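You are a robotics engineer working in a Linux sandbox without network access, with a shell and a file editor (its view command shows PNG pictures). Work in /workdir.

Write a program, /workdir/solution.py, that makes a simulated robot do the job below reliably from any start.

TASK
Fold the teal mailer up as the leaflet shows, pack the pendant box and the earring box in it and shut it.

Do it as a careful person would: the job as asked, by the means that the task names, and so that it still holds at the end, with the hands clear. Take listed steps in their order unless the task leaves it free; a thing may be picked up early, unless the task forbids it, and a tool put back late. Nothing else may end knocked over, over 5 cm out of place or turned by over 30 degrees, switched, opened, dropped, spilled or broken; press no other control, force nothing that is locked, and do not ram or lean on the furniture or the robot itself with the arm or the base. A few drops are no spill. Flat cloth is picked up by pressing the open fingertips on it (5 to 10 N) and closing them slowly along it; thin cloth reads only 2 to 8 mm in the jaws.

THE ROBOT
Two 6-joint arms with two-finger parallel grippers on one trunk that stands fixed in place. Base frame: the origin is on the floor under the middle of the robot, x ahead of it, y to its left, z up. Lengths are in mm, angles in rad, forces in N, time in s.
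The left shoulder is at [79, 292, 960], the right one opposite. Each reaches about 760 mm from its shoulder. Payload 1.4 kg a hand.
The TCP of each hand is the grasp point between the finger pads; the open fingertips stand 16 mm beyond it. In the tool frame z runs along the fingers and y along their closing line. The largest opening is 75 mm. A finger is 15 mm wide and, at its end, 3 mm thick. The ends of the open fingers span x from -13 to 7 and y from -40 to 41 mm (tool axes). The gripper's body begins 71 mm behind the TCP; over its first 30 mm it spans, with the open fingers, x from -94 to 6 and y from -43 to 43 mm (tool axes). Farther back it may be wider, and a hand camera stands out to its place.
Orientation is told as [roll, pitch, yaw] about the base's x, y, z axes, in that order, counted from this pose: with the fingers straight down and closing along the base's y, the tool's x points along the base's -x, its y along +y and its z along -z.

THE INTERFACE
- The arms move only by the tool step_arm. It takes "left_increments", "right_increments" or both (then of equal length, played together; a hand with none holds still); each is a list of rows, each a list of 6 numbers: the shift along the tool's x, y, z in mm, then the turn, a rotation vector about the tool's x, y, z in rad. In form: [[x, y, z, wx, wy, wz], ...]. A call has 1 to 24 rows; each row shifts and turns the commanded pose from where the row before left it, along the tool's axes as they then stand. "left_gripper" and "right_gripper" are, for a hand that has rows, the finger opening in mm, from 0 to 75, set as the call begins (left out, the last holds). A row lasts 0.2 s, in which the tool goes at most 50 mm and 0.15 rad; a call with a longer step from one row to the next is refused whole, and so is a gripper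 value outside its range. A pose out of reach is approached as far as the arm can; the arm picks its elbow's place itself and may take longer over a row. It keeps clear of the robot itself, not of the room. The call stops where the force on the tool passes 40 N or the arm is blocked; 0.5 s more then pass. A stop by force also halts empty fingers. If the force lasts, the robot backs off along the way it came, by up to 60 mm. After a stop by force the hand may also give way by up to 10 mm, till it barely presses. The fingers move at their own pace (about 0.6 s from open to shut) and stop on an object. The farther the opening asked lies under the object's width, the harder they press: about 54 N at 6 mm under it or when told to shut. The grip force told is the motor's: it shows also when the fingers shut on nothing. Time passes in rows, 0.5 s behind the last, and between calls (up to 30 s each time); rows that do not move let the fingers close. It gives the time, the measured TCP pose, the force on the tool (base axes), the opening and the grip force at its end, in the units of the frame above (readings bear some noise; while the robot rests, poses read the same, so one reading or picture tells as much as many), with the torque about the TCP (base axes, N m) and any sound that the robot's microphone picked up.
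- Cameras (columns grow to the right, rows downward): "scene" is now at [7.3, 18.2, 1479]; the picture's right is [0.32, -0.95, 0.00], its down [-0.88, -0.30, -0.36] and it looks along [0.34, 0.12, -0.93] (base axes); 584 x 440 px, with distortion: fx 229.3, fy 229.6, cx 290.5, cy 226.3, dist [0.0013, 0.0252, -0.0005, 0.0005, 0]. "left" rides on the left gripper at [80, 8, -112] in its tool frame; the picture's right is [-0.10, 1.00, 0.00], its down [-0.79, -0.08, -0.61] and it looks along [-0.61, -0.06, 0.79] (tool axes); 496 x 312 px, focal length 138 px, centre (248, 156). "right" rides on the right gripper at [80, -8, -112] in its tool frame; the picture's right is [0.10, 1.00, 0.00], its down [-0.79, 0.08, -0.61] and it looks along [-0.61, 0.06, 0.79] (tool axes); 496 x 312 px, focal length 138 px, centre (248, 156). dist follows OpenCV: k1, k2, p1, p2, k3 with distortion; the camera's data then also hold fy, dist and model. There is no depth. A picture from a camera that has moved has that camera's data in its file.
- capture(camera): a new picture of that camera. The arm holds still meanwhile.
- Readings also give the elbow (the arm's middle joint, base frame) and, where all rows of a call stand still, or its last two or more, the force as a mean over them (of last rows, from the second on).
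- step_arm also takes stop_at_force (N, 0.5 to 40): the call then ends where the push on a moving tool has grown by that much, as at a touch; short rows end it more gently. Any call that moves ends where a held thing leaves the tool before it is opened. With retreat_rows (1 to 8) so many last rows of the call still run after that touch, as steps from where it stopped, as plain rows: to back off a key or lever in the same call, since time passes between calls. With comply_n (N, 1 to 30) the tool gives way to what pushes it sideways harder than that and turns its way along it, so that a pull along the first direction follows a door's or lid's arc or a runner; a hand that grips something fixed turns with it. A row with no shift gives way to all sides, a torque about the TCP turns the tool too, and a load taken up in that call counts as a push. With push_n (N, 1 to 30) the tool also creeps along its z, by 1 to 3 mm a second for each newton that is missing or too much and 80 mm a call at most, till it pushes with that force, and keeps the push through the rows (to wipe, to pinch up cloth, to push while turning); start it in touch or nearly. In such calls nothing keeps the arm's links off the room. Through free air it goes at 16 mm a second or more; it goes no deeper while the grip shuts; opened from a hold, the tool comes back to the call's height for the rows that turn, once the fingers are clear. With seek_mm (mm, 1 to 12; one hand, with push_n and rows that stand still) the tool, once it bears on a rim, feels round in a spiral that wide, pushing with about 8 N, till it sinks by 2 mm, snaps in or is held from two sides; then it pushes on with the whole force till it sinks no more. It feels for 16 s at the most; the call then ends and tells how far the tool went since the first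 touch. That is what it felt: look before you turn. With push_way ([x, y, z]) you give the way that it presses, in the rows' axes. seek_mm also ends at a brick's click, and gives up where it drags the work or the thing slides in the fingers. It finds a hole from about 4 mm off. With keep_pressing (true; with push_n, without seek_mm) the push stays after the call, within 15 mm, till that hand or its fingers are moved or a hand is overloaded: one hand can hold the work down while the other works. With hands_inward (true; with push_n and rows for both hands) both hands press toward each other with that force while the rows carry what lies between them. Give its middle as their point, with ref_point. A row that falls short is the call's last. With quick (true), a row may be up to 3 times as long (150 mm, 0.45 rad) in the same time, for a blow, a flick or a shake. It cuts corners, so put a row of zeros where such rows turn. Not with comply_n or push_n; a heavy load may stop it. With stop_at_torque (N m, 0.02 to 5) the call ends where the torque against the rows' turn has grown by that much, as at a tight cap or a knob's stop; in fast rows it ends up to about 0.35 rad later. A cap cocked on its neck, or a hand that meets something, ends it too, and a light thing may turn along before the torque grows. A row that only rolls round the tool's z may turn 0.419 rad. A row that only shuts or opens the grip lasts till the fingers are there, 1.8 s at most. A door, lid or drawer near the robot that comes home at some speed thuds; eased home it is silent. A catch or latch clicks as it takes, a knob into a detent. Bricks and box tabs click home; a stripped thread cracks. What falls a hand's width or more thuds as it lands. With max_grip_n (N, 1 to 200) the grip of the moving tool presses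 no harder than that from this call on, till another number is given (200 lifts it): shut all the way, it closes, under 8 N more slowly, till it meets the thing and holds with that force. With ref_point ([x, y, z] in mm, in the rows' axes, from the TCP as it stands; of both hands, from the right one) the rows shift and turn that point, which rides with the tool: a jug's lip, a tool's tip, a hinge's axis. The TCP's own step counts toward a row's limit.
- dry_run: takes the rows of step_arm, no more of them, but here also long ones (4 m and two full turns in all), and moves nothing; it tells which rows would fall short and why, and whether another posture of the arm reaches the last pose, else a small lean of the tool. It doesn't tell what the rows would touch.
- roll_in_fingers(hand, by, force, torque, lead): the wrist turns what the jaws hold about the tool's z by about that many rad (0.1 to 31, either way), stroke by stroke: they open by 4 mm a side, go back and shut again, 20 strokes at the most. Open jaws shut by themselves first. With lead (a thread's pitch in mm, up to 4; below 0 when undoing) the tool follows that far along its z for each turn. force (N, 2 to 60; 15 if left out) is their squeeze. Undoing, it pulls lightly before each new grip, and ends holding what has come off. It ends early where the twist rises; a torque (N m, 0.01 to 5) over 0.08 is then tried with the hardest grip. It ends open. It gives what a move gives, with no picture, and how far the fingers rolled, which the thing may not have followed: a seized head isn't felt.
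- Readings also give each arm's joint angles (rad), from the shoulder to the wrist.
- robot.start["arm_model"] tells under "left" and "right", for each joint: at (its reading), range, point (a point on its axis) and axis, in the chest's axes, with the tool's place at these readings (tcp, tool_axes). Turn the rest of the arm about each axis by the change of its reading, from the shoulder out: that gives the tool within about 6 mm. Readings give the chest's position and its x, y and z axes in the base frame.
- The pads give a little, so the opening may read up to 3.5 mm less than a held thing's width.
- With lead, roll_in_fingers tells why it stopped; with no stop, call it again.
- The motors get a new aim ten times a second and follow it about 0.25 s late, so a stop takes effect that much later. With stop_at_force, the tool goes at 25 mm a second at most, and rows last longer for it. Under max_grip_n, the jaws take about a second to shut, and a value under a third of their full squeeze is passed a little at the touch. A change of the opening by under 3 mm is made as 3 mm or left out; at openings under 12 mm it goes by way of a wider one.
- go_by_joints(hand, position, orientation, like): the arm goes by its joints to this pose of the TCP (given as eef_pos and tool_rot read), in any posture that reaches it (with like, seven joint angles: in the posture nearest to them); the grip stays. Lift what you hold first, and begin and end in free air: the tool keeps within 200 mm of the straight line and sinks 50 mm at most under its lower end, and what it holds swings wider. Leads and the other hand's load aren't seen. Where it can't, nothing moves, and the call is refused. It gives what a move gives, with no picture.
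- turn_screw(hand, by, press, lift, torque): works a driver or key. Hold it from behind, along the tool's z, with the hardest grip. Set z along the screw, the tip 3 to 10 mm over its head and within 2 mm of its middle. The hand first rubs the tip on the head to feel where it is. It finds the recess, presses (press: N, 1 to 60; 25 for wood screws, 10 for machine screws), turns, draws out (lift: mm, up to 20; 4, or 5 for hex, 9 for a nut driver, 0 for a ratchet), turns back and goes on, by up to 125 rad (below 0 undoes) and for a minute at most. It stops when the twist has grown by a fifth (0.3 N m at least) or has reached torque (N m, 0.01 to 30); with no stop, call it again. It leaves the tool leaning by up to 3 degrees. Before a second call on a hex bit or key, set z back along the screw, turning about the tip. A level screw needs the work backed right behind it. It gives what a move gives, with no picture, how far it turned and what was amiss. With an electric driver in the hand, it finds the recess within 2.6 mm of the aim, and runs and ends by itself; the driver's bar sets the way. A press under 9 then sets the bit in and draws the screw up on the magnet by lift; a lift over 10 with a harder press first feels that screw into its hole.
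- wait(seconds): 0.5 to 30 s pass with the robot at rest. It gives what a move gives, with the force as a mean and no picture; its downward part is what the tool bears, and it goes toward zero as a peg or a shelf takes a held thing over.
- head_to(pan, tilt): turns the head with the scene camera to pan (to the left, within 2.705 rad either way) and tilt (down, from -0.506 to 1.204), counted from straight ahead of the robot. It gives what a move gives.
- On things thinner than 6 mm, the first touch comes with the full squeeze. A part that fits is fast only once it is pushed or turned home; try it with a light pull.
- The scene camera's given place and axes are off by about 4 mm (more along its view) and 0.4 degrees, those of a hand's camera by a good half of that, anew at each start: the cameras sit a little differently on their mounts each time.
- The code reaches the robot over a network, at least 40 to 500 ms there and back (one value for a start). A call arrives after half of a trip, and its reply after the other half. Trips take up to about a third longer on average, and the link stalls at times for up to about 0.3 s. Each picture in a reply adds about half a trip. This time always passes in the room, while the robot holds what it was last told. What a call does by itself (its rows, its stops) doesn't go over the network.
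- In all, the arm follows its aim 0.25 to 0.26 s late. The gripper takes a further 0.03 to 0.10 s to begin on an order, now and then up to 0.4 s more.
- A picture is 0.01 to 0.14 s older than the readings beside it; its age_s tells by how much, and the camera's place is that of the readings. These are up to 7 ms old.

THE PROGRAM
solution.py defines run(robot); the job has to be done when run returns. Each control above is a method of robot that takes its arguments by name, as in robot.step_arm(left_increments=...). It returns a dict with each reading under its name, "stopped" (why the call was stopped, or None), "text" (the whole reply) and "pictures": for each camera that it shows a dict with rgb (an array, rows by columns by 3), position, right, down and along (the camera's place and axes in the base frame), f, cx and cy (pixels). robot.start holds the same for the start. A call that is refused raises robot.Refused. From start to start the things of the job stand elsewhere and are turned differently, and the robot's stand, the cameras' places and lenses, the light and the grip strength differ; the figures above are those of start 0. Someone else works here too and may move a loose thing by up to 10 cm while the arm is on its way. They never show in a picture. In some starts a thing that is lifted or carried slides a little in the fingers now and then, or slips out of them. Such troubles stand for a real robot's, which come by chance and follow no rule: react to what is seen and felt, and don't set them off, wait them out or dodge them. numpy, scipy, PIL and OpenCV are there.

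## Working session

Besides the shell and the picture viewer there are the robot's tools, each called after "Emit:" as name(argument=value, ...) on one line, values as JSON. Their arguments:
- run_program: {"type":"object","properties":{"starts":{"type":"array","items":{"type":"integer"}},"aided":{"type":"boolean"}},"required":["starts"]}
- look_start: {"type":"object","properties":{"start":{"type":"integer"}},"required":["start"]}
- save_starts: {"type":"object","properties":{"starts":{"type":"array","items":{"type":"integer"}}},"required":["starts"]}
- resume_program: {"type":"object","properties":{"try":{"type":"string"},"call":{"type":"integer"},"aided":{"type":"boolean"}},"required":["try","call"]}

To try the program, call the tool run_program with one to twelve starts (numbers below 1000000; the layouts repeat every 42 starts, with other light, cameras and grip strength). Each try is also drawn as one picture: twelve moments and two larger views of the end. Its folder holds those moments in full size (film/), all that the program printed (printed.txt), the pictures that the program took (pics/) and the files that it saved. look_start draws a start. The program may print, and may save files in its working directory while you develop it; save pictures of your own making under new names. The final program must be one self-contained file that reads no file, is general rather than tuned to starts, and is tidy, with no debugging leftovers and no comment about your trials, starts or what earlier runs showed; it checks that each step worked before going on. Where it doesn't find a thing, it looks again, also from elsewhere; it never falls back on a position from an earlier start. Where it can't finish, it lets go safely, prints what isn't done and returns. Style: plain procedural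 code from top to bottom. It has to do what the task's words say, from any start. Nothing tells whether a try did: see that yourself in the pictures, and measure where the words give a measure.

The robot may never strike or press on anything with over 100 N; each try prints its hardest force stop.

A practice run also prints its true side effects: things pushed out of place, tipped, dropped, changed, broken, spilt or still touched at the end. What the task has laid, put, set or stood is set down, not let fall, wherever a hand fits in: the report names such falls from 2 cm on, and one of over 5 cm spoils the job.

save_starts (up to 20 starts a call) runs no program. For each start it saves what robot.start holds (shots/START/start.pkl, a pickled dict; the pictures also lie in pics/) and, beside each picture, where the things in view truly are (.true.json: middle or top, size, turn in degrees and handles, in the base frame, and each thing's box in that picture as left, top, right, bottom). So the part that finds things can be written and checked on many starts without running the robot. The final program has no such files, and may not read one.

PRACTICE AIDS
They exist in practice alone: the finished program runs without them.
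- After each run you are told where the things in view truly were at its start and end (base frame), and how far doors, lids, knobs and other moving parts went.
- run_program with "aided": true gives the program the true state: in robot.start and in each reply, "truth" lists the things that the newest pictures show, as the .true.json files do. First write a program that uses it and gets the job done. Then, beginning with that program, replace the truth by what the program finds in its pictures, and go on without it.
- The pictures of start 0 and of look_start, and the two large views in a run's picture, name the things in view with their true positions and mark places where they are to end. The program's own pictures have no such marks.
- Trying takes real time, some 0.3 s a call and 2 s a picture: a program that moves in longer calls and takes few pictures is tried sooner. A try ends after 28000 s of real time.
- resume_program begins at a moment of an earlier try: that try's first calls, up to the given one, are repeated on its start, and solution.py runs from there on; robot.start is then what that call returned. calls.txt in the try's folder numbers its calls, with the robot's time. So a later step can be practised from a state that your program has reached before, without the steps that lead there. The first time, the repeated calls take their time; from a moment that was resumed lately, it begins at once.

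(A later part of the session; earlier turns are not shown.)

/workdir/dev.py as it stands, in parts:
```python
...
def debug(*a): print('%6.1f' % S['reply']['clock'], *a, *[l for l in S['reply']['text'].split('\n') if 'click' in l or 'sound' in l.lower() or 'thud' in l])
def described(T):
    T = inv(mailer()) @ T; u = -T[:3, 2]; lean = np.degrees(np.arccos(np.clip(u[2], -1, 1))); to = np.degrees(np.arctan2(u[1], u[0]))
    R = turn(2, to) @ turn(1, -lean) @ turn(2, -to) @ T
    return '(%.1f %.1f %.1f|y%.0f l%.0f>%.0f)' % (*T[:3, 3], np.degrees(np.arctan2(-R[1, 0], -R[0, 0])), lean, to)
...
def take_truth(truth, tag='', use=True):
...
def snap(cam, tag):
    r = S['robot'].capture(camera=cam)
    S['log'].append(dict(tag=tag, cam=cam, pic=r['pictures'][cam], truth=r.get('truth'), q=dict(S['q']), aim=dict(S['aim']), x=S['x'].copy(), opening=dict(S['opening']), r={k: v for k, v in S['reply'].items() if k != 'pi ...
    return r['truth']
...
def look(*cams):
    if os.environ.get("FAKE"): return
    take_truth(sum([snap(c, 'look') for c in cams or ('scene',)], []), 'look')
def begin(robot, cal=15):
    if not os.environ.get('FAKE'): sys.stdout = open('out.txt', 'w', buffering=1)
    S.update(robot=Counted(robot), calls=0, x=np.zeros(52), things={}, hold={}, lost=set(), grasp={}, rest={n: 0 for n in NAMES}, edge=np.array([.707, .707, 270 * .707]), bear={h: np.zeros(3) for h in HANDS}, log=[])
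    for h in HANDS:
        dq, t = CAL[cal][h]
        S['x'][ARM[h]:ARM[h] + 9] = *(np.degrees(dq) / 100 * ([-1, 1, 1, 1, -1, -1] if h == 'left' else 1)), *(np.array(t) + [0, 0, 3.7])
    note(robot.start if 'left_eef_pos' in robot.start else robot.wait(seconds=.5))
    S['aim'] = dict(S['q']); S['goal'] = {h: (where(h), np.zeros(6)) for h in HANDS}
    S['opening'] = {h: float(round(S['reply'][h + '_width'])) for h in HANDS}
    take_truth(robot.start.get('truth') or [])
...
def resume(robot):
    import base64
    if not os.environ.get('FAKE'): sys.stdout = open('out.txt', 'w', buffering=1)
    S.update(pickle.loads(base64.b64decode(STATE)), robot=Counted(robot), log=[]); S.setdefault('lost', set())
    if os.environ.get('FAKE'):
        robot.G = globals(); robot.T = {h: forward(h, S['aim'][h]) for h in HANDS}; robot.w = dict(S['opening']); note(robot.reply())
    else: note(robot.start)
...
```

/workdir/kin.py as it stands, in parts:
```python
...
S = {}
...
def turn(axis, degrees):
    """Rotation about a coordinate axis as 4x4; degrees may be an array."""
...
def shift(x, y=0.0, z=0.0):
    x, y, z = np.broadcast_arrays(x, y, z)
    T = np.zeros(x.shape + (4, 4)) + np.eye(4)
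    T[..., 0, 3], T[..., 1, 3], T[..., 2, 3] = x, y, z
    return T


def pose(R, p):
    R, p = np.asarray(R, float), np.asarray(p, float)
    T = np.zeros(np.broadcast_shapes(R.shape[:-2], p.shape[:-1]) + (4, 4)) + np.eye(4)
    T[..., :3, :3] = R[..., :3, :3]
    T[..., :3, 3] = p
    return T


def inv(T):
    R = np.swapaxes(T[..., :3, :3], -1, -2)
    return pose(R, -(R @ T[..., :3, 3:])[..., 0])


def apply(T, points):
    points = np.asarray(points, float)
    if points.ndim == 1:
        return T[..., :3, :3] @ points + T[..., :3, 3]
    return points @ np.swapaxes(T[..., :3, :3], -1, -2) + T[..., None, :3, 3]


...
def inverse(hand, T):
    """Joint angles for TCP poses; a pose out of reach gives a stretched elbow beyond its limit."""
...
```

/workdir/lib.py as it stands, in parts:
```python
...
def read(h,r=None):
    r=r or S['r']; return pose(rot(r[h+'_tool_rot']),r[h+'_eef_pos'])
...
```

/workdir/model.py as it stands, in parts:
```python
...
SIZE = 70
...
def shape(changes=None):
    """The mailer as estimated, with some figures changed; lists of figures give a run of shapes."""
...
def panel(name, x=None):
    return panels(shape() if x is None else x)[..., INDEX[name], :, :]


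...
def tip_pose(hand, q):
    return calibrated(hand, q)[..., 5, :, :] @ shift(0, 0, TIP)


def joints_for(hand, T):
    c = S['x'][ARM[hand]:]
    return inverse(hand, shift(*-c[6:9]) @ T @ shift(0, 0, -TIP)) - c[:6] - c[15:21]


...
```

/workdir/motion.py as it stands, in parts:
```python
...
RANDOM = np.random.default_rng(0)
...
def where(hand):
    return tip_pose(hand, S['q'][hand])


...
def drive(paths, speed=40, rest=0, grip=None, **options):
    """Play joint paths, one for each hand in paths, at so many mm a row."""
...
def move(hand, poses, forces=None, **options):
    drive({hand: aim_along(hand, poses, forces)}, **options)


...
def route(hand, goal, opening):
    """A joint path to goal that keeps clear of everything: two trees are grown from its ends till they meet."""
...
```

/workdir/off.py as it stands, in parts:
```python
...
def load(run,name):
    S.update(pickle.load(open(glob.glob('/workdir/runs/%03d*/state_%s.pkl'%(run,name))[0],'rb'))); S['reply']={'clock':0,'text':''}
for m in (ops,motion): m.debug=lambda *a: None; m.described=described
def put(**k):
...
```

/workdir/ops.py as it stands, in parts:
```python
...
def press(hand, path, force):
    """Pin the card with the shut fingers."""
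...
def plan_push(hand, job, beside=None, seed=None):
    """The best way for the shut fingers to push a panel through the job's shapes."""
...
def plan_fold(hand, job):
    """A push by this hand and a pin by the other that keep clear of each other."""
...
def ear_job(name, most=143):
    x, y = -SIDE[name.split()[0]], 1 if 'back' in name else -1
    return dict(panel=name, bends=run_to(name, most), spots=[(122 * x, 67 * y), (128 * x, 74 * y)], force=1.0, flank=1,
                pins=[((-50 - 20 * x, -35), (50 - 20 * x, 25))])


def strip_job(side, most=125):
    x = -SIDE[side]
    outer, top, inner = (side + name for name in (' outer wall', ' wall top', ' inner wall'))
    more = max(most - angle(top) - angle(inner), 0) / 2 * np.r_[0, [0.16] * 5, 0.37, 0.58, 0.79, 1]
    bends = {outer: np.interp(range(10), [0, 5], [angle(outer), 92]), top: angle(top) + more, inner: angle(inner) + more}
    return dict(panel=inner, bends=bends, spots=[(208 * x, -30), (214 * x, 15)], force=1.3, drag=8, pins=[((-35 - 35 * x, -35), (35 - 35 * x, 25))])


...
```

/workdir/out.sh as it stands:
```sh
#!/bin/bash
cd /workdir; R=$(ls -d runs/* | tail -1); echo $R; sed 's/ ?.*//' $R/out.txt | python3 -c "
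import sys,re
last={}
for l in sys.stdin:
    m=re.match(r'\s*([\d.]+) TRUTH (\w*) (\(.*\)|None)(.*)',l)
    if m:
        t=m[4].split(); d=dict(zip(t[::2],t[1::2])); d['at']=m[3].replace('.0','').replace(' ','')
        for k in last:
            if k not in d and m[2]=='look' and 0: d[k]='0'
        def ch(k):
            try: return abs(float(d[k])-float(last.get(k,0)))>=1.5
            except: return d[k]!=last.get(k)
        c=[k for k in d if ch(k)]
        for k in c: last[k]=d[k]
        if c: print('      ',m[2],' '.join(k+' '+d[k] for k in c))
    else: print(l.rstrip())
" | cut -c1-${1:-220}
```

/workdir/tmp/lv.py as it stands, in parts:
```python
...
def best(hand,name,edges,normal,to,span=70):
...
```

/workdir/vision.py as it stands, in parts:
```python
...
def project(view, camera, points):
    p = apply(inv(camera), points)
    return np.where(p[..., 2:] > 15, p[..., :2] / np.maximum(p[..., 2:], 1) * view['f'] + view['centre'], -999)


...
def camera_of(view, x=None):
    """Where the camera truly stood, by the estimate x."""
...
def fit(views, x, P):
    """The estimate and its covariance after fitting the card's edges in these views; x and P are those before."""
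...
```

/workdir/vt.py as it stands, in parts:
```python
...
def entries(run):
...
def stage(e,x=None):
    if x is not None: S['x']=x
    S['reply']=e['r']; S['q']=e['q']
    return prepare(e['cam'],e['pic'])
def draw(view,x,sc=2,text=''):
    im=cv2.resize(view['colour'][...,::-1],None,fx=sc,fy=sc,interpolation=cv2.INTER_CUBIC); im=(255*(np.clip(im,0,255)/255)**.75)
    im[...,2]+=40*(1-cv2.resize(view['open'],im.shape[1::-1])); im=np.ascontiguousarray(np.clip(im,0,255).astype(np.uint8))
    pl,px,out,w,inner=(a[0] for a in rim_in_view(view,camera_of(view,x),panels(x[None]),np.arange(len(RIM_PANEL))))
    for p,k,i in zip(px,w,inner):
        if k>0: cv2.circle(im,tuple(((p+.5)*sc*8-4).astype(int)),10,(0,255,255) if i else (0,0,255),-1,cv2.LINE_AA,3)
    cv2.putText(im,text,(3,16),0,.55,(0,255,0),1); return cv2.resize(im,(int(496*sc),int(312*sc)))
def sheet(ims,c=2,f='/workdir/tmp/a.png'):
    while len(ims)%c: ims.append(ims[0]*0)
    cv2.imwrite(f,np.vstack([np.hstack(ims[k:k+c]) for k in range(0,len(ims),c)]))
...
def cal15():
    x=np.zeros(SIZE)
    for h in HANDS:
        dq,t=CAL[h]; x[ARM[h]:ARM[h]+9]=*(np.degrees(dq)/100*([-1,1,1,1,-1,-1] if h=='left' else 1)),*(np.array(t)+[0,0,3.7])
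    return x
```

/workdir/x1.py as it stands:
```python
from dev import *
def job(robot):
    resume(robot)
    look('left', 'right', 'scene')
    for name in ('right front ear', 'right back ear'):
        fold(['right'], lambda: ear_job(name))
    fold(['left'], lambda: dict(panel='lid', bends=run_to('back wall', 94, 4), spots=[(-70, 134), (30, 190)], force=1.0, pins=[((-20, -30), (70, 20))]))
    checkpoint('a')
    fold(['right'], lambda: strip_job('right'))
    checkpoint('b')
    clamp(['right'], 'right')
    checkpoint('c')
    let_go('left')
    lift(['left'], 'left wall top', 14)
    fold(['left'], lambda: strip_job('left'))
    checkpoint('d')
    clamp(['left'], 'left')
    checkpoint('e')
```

View /workdir/tmp/a.png

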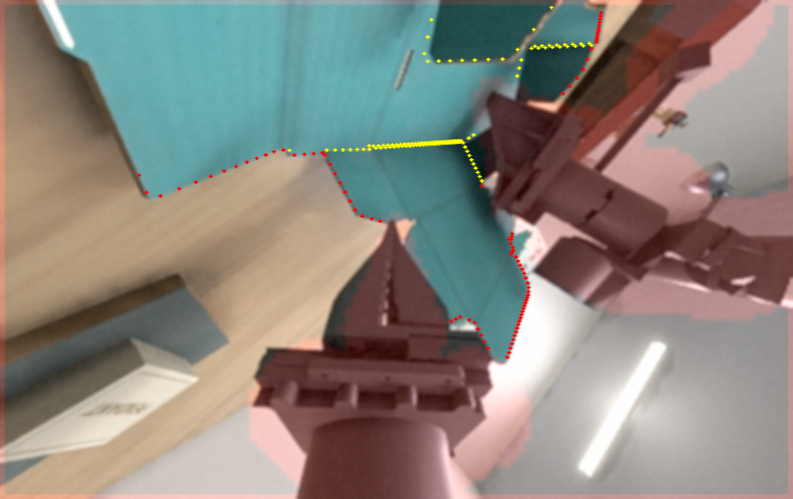

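```bash
cd /workdir && python3 - <<'E'
s=open('dev.py').read()
s=s.replace("x=np.zeros(52)","x=np.zeros(SIZE)")
s=s.replace("""log=[]); S.setdefault('lost', set())""","""log=[]); S.setdefault('lost', set())
    if len(S['x']) == 52: o = S['x']; S['x'] = np.r_[o[:37], np.zeros(6), o[37:], np.zeros(12)]""")
open('dev.py','w').write(s)
s=open('off.py').read()
s=s.replace("S['reply']={'clock':0,'text':''}","S['reply']={'clock':0,'text':''}\n    if len(S['x']) == 52: o = S['x']; S['x'] = np.r_[o[:37], np.zeros(6), o[37:], np.zeros(12)]")
open('off.py','w').write(s)
open('x1.py','w').write('''from dev import *
def both(tag):
    snap('right', tag); snap('scene', tag); take_truth(snap('left', tag), tag, False); debug(tag, described(where('right')), S['reply']['right_force'])
def stepwise(job, hand, seed=None):
    mark, path, _ = plan_push(hand, job, S['q']['left'], seed)
    debug(mark, described(path[0]), described(path[1]), described(path[2]))
    way = route(hand, joints_for(hand, path[0]), 0)
    S['goal'][hand] = path[0], np.zeros(6)
    for part in np.array_split(way[:-12], 1) + np.array_split(way[-12:], 2):
        drive({hand: part}, speed=20, grip=0); both('way')
    normals = panel(job['panel'], shape(job['bends']))[:, :3, 2]
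    for k in range(4):
        move(hand, path[1 + k], job['force'] * normals[k], speed=10); both('push%d' % k)
    move(hand, shift(0, 0, 30) @ path[4] @ shift(0, 0, -30), speed=10); both('off')
    look('left', 'right', 'scene')
def job(robot):
    resume(robot)
    look('left', 'right', 'scene')
    j = ear_job('right back ear')
    mark, hand, pin, seed = plan_fold('right', j)
    press('left', pin, 23)
    stepwise(j, 'right', seed)
    stepwise(strip_job('right'), 'right')
''')
E
sed -i 's/kin\\|model/kin\\|model/' mk.sh; ./mk.sh kin.py model.py motion.py vision.py ops.py dev.py state.py x1.py && python3 fake.py 15 2>&1 | grep -v TRUTH | tail -22 | cut -c1-150
```

```text
   0.0 plan right right back ear push 8.1 pin 10.7 (125.5 69.4 13.4|y116 l61>1) (63.7 39.5 29.5|y41 l17>-63) (-47.3 9.1 5.4|y89 l24>-141)
   5.9 press left (-47.3 9.1 5.4|y89 l24>-141) (-47.3 9.1 5.4|y89 l24>-141) [0, 0, 0]
   5.9 8.746098826519669 (125.3 81.2 10.8|y111 l64>2) (125.0 70.6 16.5|y111 l64>2) (125.2 57.0 23.8|y104 l59>-2)
   9.0 way (135.2 95.8 34.9|y103 l51>-2) [0, 0, 0]
  10.1 way (129.8 89.2 23.8|y108 l59>0) [0, 0, 0]
  11.2 way (125.3 81.2 10.8|y111 l64>2) [0, 0, 0]
  12.3 push0 (125.0 70.6 16.5|y111 l64>2) [0, 0, 0]
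  13.6 push1 (125.2 57.0 23.8|y104 l59>-2) [0, 0, 0]
  14.7 push2 (120.1 45.6 29.9|y99 l55>-6) [0, 0, 0]
  15.8 push3 (110.8 37.0 34.5|y96 l51>-11) [0, 0, 0]
  17.7 off (133.7 32.5 83.2|y96 l51>-11) [0, 0, 0]
  17.7 12.50612640683715 (233.3 -22.1 11.8|y102 l59>-19) (213.3 -22.1 13.8|y102 l59>-19) (189.0 -22.1 64.7|y108 l58>-16)
  19.2 way (204.9 33.5 53.8|y100 l56>-20) [0, 0, 0]
  20.5 way (236.7 21.8 38.0|y102 l59>-23) [0, 0, 0]
  21.8 way (233.3 -22.1 11.8|y102 l59>-19) [0, 0, 0]
  23.1 push0 (213.3 -22.1 13.8|y102 l59>-19) [0, 0, 0]
  25.0 push1 (189.0 -22.1 64.7|y108 l58>-16) [0, 0, 0]
  26.5 push2 (162.9 -22.1 91.0|y111 l58>-13) [0, 0, 0]
  28.0 push3 (130.1 -22.1 107.4|y114 l57>-13) [0, 0, 0]
  29.9 off (154.5 -27.8 153.9|y114 l57>-13) [0, 0, 0]
calls 19 cpu 13
```

Emit:
resume_program(try="044_start15", call=331, aided=true)

```text
start 15: the program ran to its end; ended at 563 s after 77 calls; force stops 0; side effects: parcel is still touched; picture: runs/046_start15/film.png
truly, at the start (base frame, mm): teal mailer middle [446.0, 45.0, 741.0], turned -75.0 degrees; pendant box middle [646.0, -106.0, 762.0], turned -159.0 degrees; teal mailer inside top [450.0, 46.0, 743.0], turned -75.0 degrees; earring box middle [674.0, -192.0, 761.0], turned -159.0 degrees; teal mailer left inner wall middle [398.0, 233.0, 741.0], turned to -0.0 degrees (shut 90.0, open 0.0); mailer leaflet middle [601.0, 436.0, 873.0], turned -47.0 degrees; teal mailer left wall top middle [406.0, 200.0, 741.0], turned to -0.0 degrees (shut 90.0, open 0.0); teal mailer left outer wall middle [415.0, 166.0, 741.0], turned to -0.0 degrees (shut 90.0, open 0.0); teal mailer left front ear middle [339.0, 133.0, 741.0], turned to -0.0 degrees (shut 90.0, open 0.0); teal mailer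 left back ear middle [497.0, 175.0, 741.0], turned to 0.0 degrees (shut 90.0, open 0.0)
truly, at the end (base frame, mm): teal mailer middle [405.0, 113.0, 741.0], turned -78.0 degrees; pendant box middle [646.0, -106.0, 762.0], turned -159.0 degrees; teal mailer inside top [409.0, 113.0, 743.0], turned -78.0 degrees; earring box middle [674.0, -192.0, 761.0], turned -159.0 degrees; teal mailer left back ear middle [425.0, 216.0, 777.0], turned to 73.6 degrees (shut 90.0, open 0.0); teal mailer left front ear middle [341.0, 197.0, 778.0], turned to 75.6 degrees (shut 90.0, open 0.0); teal mailer left outer wall middle [378.0, 235.0, 741.0], turned to 0.0 degrees (shut 90.0, open 0.0); teal mailer back wall middle [466.0, 126.0, 771.0], turned to 69.4 degrees (shut 90.0, open 0.0); teal mailer front wall middle [342.0, 99.0, 770.0], turned to 66.0 degrees (shut 90.0, open 0.0); teal mailer left wall top middle [370.0, 269.0, 742.0], turned to 0.8 degrees (shut 90.0, open 0.0); teal mailer left lid wing middle [471.0, 235.0, 847.0], turned to 0.3 degrees (shut 90.0, open 0.0); teal mailer lid middle [494.0, 132.0, 847.0], turned to 0.1 degrees (shut 90.0, open 0.0); teal mailer left inner wall middle [363.0, 302.0, 742.0], turned to 0.7 degrees (shut 90.0, open 0.0); teal mailer right lid wing middle [516.0, 30.0, 847.0], turned to 0.3 degrees (shut 90.0, open 0.0); teal mailer right front ear middle [371.0, -10.0, 771.0], turned to 11.3 degrees (shut 90.0, open 0.0); teal mailer right inner wall middle [446.0, -74.0, 754.0], turned to 25.0 degrees (shut 90.0, open 0.0)
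truly, parts that move: teal mailer left inner wall turns from 90 (shut) to 0 (open) degrees: -0 at the start, -0 to 0.8 on the way, 0.7 at the end; teal mailer left wall top turns from 90 (shut) to 0 (open) degrees: -0 at the start, -0 to 0.9 on the way, 0.8 at the end; teal mailer left outer wall turns from 90 (shut) to 0 (open) degrees: -0 at the start, -0 to -0 on the way, 0 at the end; teal mailer left front ear turns from 90 (shut) to 0 (open) degrees: -0 at the start, -0 to 75.6 on the way, 75.6 at the end; teal mailer left back ear turns from 90 (shut) to 0 (open) degrees: 0 at the start, 0 to 73.6 on the way, 73.6 at the end; teal mailer right inner wall turns from 90 (shut) to 0 (open) degrees: 25 at the start, 24.9 to 51.2 on the way, 25 at the end; teal mailer right wall top turns from 90 (shut) to 0 (open) degrees: -0.2 at the start, -1.1 to 12.7 on the way, -1.1 at the end; teal mailer right front ear turns from 90 (shut) to 0 (open) degrees: 11.3 at the start, 11.3 to 12.7 on the way, 11.3 at the end
```

```bash
cd /workdir && ./out.sh 150; cat > tmp/v4.py <<'E'
import sys; sys.path.insert(0,'/workdir')
from vt import *
import dev
L=entries(int(sys.argv[1])); ims=[]
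for e in L:
    if e['cam']!='right' or e['tag']=='look': continue
    x=cal15(); x[:22]=e['t']; v=stage(e,x); c=43; best=[]
    for k in range(25):
        z=x.copy(); z[c+6:c+9]+=RANDOM.normal(0,25,3)*(k>0); z[c+18:c+21]+=RANDOM.normal(0,4,3)*(k>0)
        sd=np.full(SIZE,1e-3); sd[c+15:c+21]=.5,.5,.5,4,4,4; sd[c+6:c+9]=15;  sd[:22]=np.where(e['known'],.2,3); sd[19:22]=.2
        y,P,w,ok=fit([v],z,np.diag(sd**2)); best.append((ok.sum(),w.sum(),y))
        if ok.sum()>.75*w.sum(): break
    ok,w,y=max(best,key=lambda b:b[0]); a=dev.described(tip_pose('right',e['q']['right'])); S['x']=y
    print(e['r']['clock'],e['tag'],round(ok),round(w),a,dev.described(tip_pose('right',e['q']['right'])))
E
python3 tmp/v4.py 46
```

```text
runs/046_start15
       look fw 75.6 bw 61.8 lfe 75.6 rfe 11.3 riw 25.0 at ([405,112,742],-78,0)
 514.5 plan right right back ear push 8.1 pin 10.7 (125.5 69.4 13.4|y116 l61>1) (63.7 39.5 29.5|y41 l17>-63) (-47.3 9.1 5.4|y89 l24>-141)
 527.0 press left (-47.3 9.1 5.4|y89 l24>-141) (-55.0 3.6 1.2|y89 l22>-141) [1.6, -1.7, 14.3]
 527.0 8.836576526386349 (126.1 80.5 8.9|y111 l62>1) (125.9 69.9 14.6|y111 l62>1) (125.6 54.9 22.6|y116 l62>-0)
       way lbe 73.6 at ([405,112,741],-78,0)
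 533.8 way (136.6 93.6 31.9|y102 l50>-3) [-4.1, -2.2, 0.3]
 535.1 way (129.0 86.7 18.7|y108 l58>0) [-2.7, -0.3, 0.7]
 536.2 way (128.7 79.1 8.7|y109 l61>1) [1.0, 0.3, 0.2]
       push0 rbe 3.6
 537.5 push0 (127.2 63.2 11.4|y109 l62>3) [3.8, 0.8, -1.8]
       push1 bw 70.6 rbe 18.7 at ([405,113,741],-78,0)
 538.8 push1 (126.4 51.0 22.8|y115 l62>0) [3.7, -0.6, -1.6]
       push2 rbe 42.1
 540.2 push2 (120.3 38.9 28.1|y116 l62>-3) [5.4, 0.6, -2.9]
       push3 rbe 61.6
 541.5 push3 (110.6 28.1 32.2|y112 l59>-7) [3.9, 0.7, -1.1]
       off rbe 29.4
 543.6 off (135.5 30.9 75.3|y111 l58>-9) [0.0, 0.7, -2.5]
 543.6 12.094920732850252 (232.5 -26.2 11.9|y78 l55>-17) (212.6 -26.2 13.9|y78 l55>-17) (188.1 -26.2 64.5|y83 l51>-9)
 550.2 way (201.9 31.9 57.6|y94 l57>-17) [3.7, -0.5, -1.3]
 551.8 way (236.6 11.5 35.8|y82 l56>-20) [2.1, -0.7, -1.2]
 553.2 way (233.6 -27.4 13.4|y78 l55>-17) [0.3, 0.1, 1.3]
 554.8 push0 (212.7 -29.1 14.1|y78 l56>-16) [1.9, -0.6, -1.9]
       push1 fw 66.0 row 7.3 rwt 12.7 riw 51.2
 556.9 push1 (186.2 -24.5 65.8|y83 l52>-10) [1.4, -0.2, -2.2]
       push2 rwt -1.1 riw 25.0
 558.7 push2 (161.1 -25.6 92.1|y85 l51>-4) [-1.3, -0.5, -0.3]
 560.4 push3 (126.6 -27.2 109.8|y89 l51>-0) [-2.5, -1.1, -0.2]
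 562.6 off (151.2 -27.6 154.8|y88 l51>0) [0.7, 1.0, -1.4]
533.8 way 78 97 (136.9 94.1 31.9|y102 l50>-3) (135.1 64.4 7.1|y100 l48>2)
535.1 way 65 81 (129.3 87.1 18.7|y108 l58>0) (126.5 73.8 19.3|y108 l58>0)
536.2 way 48 59 (129.1 79.5 8.7|y109 l61>1) (125.1 70.3 14.2|y110 l61>2)
537.5 push0 69 79 (127.7 63.5 11.4|y109 l62>3) (123.1 72.0 28.3|y112 l62>1)
538.8 push1 54 59 (126.8 51.8 22.8|y115 l62>1) (123.2 54.6 30.6|y116 l62>-0)
540.2 push2 50 65 (120.7 39.8 28.1|y117 l62>-3) (119.5 37.3 31.2|y118 l61>-2)
541.5 push3 71 84 (111.1 28.9 32.2|y113 l59>-7) (109.1 25.8 35.1|y114 l59>-7)
543.6 off 67 81 (136.0 31.7 75.3|y111 l58>-9) (130.7 28.6 77.2|y112 l59>-9)
550.2 way 88 102 (201.3 33.3 57.6|y94 l57>-17) (197.7 31.0 62.4|y95 l57>-17)
551.8 way 65 78 (236.1 13.2 35.8|y82 l56>-20) (233.3 11.3 42.4|y83 l56>-20)
553.2 way 55 70 (233.4 -25.8 13.4|y78 l55>-16) (231.3 -29.7 21.5|y79 l55>-16)
554.8 push0 66 80 (212.5 -27.6 14.1|y78 l56>-16) (211.4 -30.5 20.8|y78 l56>-15)
556.9 push1 80 104 (185.8 -23.4 65.8|y83 l52>-10) (185.6 -24.0 71.4|y83 l52>-9)
558.7 push2 78 85 (160.8 -24.7 92.1|y86 l51>-4) (157.4 -25.0 94.2|y86 l52>-4)
560.4 push3 85 95 (126.3 -26.4 109.8|y90 l51>0) (122.0 -27.7 113.2|y90 l51>-0)
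562.6 off 85 94 (151.0 -26.6 154.8|y88 l51>0) (145.6 -28.9 155.9|y88 l51>0)
```

```bash
cd /workdir && cat > tmp/v5.py <<'E'
import sys; sys.path.insert(0,'/workdir')
from vt import *
L=entries(46); ims=[]
for e in L:
    if e['cam']!='right' or not 533<e['r']['clock']<539: continue
    x=cal15(); x[:22]=e['t']; v=stage(e,x); im=draw(v,x,1.5,'%.1f age %.2f'%(e['r']['clock'],e['pic']['age_s']))
    B=shift(646,-106,772)@turn(2,-159); p=project(v,camera_of(v),apply(B,[(37,26,0),(-37,26,0),(-37,-26,0),(37,-26,0)]))
    cv2.polylines(im,[(p*1.5).astype(np.int32)],True,(255,0,0)); ims.append(im)
    print(v['seat'][:3,3],e['pic']['position'])
sheet(ims)
E
python3 tmp/v5.py
```

```text
[  78.4   -8.6 -111.3] [ 470.5 -117.3  825.5]
[  81.9   -9.2 -110.8] [ 470.4 -123.2  788.6]
[  79.3   -8.4 -111.7] [ 468.4 -126.6  773.9]
[  77.8   -8.  -111.7] [ 454.7 -128.5  777.1]
[  78.9   -9.4 -111.4] [ 443.5 -132.7  778.5]
```

View /workdir/tmp/a.png

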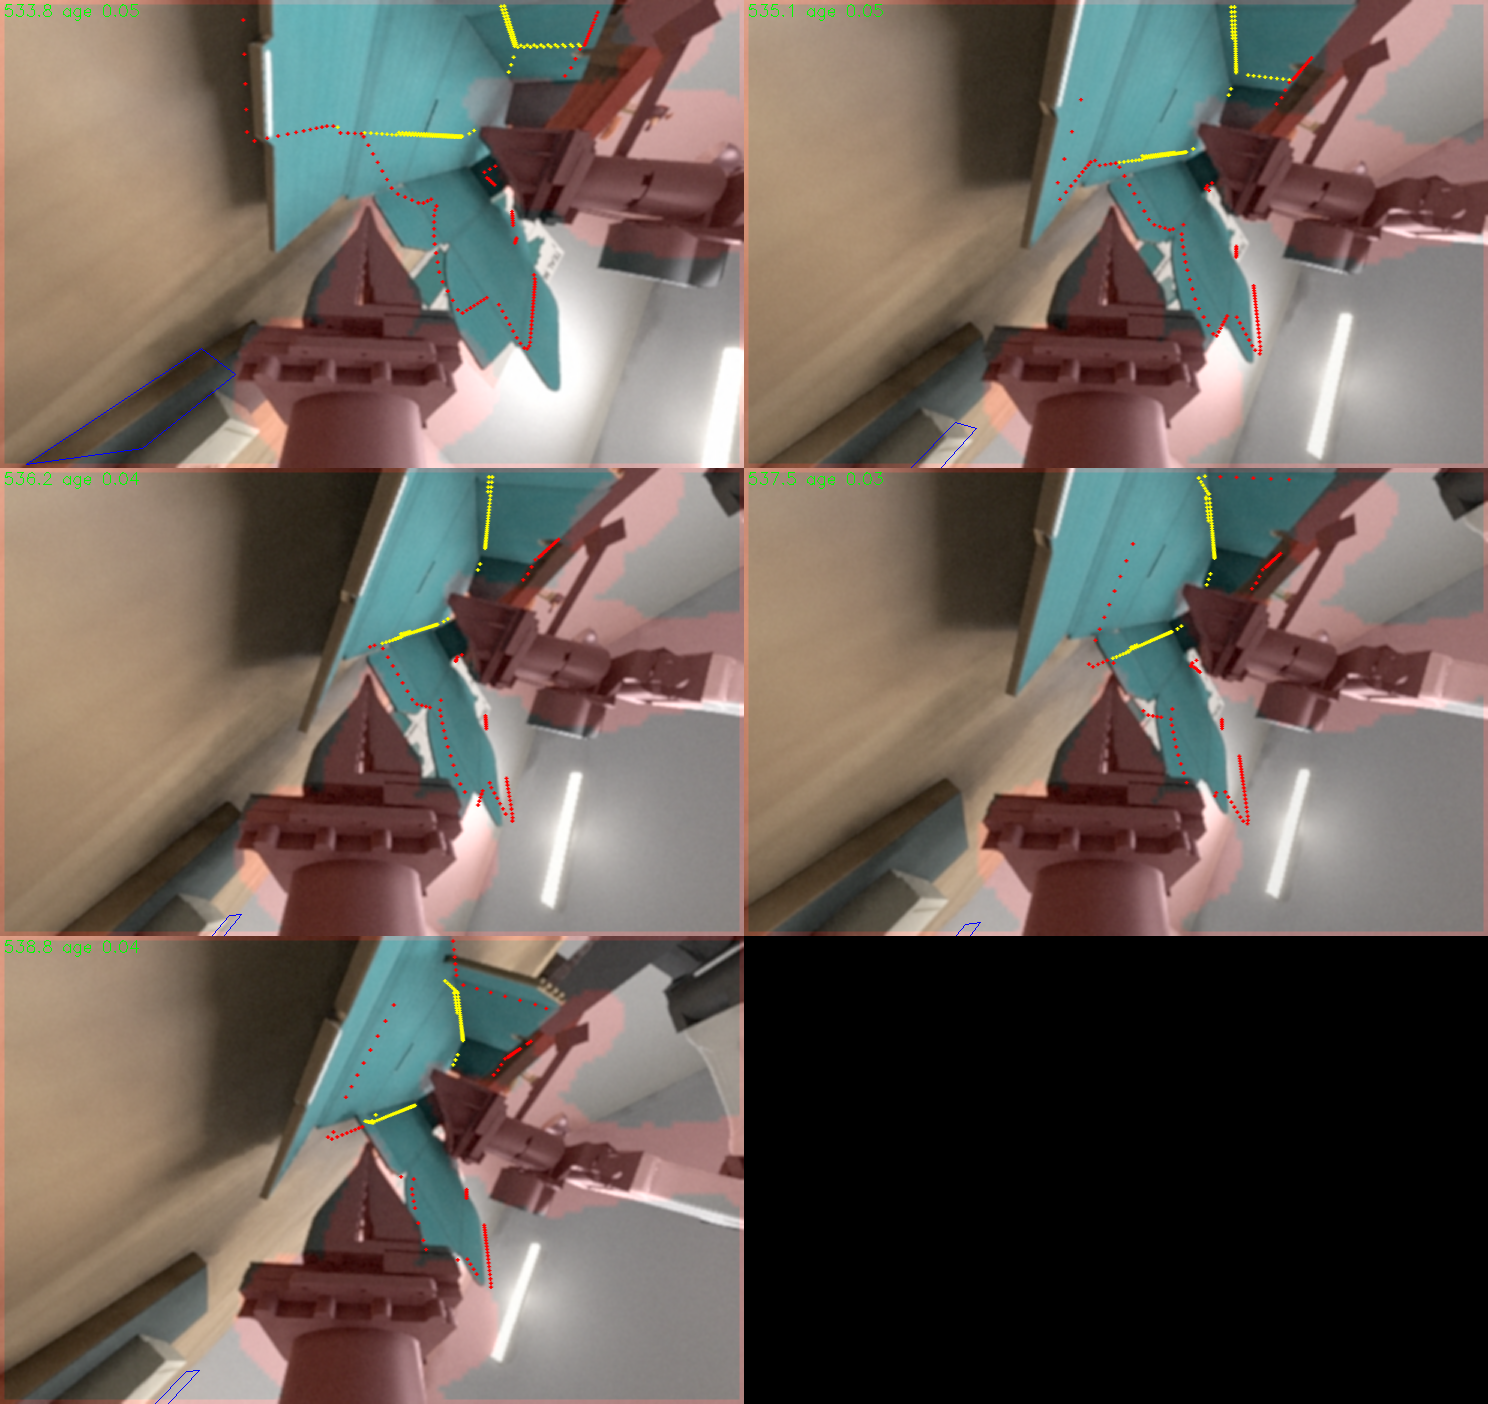

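```bash
cd /workdir && cat > tmp/v6.py <<'E'
import sys; sys.path.insert(0,'/workdir')
from vt import *
L=entries(46); ims=[]
for cam in ('scene','left'):
  for e in L:
    if e['cam']!=cam or not 533<e['r']['clock']<538: continue
    x=cal15(); x[:22]=e['t']; v=stage(e,x); C=camera_of(v)
    tip=project(v,C,apply(tip_pose('right',e['q']['right']),[(0,0,0),(92,0,-132),(-44,0,-130)]))
    c=tip[0].astype(int); W=60 if cam=='scene' else 80; sc=380/(2*W)
    M=np.array([[sc,0,190-sc*(c[0]+(25 if cam=='scene' else 0))],[0,sc,190-sc*c[1]]])
    im=cv2.warpAffine((255*(v['colour'][...,::-1]/255)**.6).astype(np.uint8),M,(380,380),flags=cv2.INTER_CUBIC)
    for p in tip: cv2.circle(im,tuple((M@[*p,1]).astype(int)),4,(0,0,255),1)
    cv2.putText(im,'%.1f'%e['r']['clock'],(3,16),0,.55,(0,255,0),1); ims.append(im)
sheet(ims,4)
E
python3 tmp/v6.py; grep -A22 'clock: 533.8' runs/046*/texts.txt | grep right; grep -B1 -A0 'clock: 53[3-8]' runs/046*/texts.txt; cat runs/046*/calls.txt | sed -n '345,365p' | cut -c1-200
```

```text
right_eef_pos: [526.9, -0.1, 784.2]
right_tool_rot: [0.827, -0.316, 0.382]
right_force: [-4.1, -2.2, 0.3]
right_ft_torque: [-0.03, 0.01, -0.02]
right_width: 0.0
right_grasp_force: 39.0
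right_joint angles: [0.349, 1.41, 0.0, 0.504, 0.944, 0.733, -0.047]
right_elbow: [324.2, -204.1, 1002.1]
right joints allow a turn about the tool's z of: [2.094, -1.92]
## 340 capture {'camera': 'right'} 
## 339 step_arm {'right_gripper': 0.0, 'right_increments': 11} 
clock: 533.8
--
## 343 step_arm {'right_gripper': 0.0, 'right_increments': 2} 
clock: 535.1
--
## 347 step_arm {'right_gripper': 0.0, 'right_increments': 1} 
clock: 536.2
--
## 351 step_arm {'right_increments': 2} 
clock: 537.5
--
## 355 step_arm {'right_increments': 2} 
clock: 538.8
345 535.3 s capture
346 535.4 s capture
347 536.2 s step_arm
348 536.3 s capture
349 536.4 s capture
350 536.5 s capture
351 537.5 s step_arm
352 537.6 s capture
353 537.7 s capture
354 537.8 s capture
355 538.8 s step_arm
356 538.9 s capture
357 539.0 s capture
358 539.1 s capture
359 540.2 s step_arm
360 540.3 s capture
361 540.4 s capture
362 540.5 s capture
363 541.5 s step_arm
364 541.5 s capture
365 541.7 s capture
```

View /workdir/tmp/a.png

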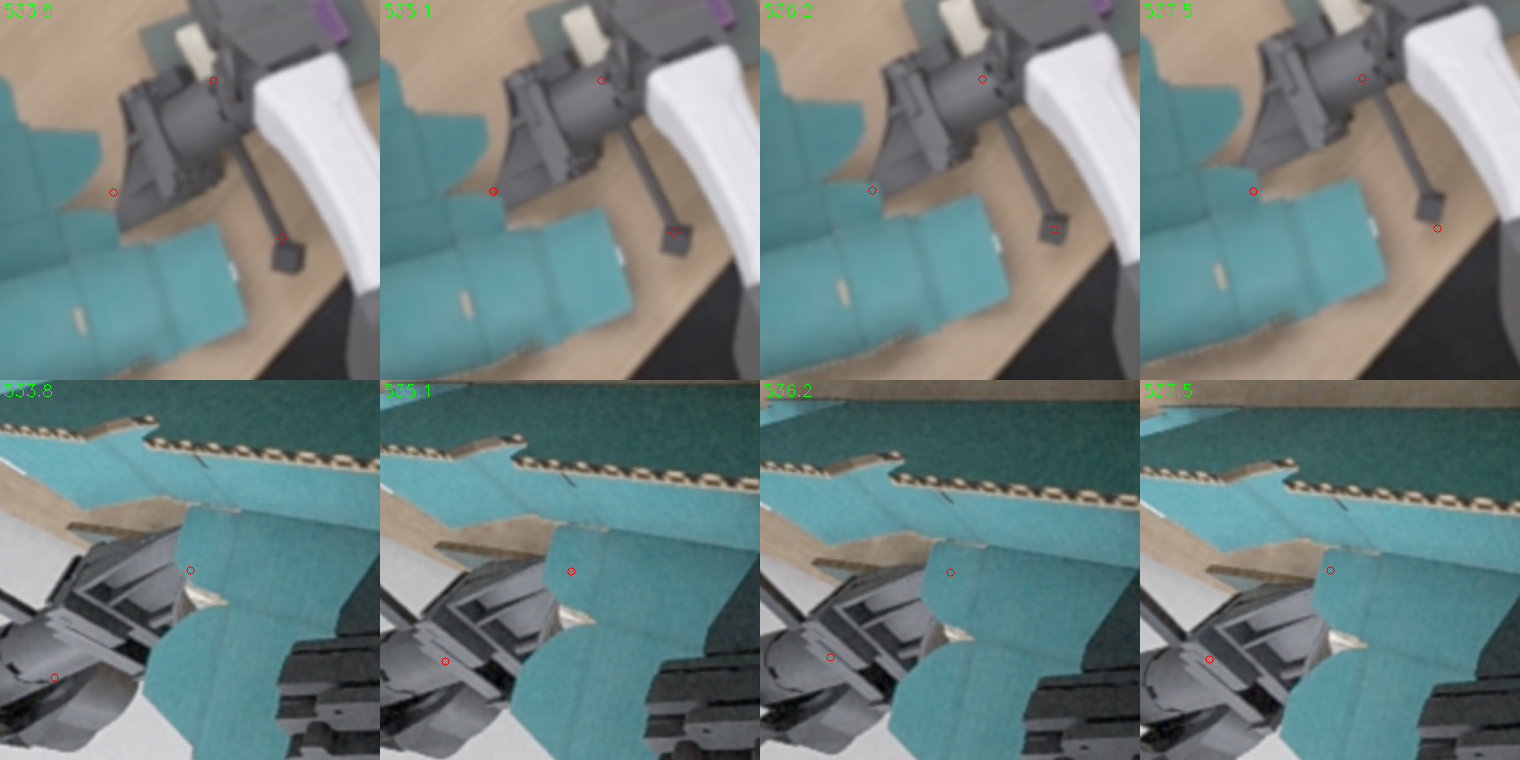

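```bash
cd /workdir && cat > tmp/v7.py <<'E'
import sys; sys.path.insert(0,'/workdir')
from vt import *
L=entries(46); ims=[]
for e in L:
    if e['cam']!='right' or e['r']['clock']<527: continue
    x=cal15(); x[:22]=e['t']; v=stage(e,x); c=43; best=[]
    for k in range(25):
        z=x.copy(); z[c+15:c+21]+=RANDOM.normal(0,1,6)*[1,4,6,5,1,1]*(k>0)
        sd=np.full(SIZE,1e-3); sd[c+15:c+21]=1,4,6,6,2,2;  sd[:22]=np.where(e['known'],.2,3); sd[19:22]=.2
        y,P,w,ok=fit([v],z,np.diag(sd**2)); best.append((ok.sum(),w.sum(),y))
        if ok.sum()>.75*w.sum(): break
    ok,w,y=max(best,key=lambda b:b[0])
    p=e['pic']; told=pose(np.array([p['right'],p['down'],p['along']]).T,p['position'])
    if e['tag']=='look': seat=v['seat']
    print(e['r']['clock'],round(ok),round(w),'q',e['q']['right'],'aim-q',e['aim']['right']-e['q']['right'],'later',inverse('right',told@inv(seat))-e['q']['right'],'err',y[c+15:c+21])
E
python3 tmp/v7.py; python3 - <<'E'
import pickle,numpy as np
np.set_printoptions(precision=1,suppress=True,linewidth=200)
D=pickle.load(open('/workdir/tmp/poses.pkl','rb'))
for h in ('left','right'):
    E=[d for d in D if d['h']==h and d['ok']>40]
    d=np.array([e['d'] for e in E]); print(h,len(E),d.mean(0),d.std(0))
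    for e in E:
        if np.linalg.norm(e['d'])>7 and np.abs(e['force']).max()<8: print(e['run'],e['clock'],e['q'],e['d'],e['force'])
E
```

```text
left 110 [-0.4  0.   1.3] [1.9 2.6 2.1]
44 19.6 [ -6.7  54.6  78.6  41.7   3.8 -85.7] [ 3.5 -6.1  3.4] [5.1, -2.9, 5.8]
44 22.3 [ -0.9  38.4 110.3  27.    4.6 -79.7] [ 3.5 -6.   3.1] [4.5, -2.3, 5.2]
right 63 [1.2 3.2 1.7] [2.7 2.8 3.8]Traceback (most recent call last):
  File "/workdir/tmp/v7.py", line 15, in <module>
    print(e['r']['clock'],round(ok),round(w),'q',e['q']['right'],'aim-q',e['aim']['right']-e['q']['right'],'later',inverse('right',told@inv(seat))-e['q']['right'],'err',y[c+15:c+21])
                                                                                                                                            ^^^^
NameError: name 'seat' is not defined. Did you mean: 'set'?
```

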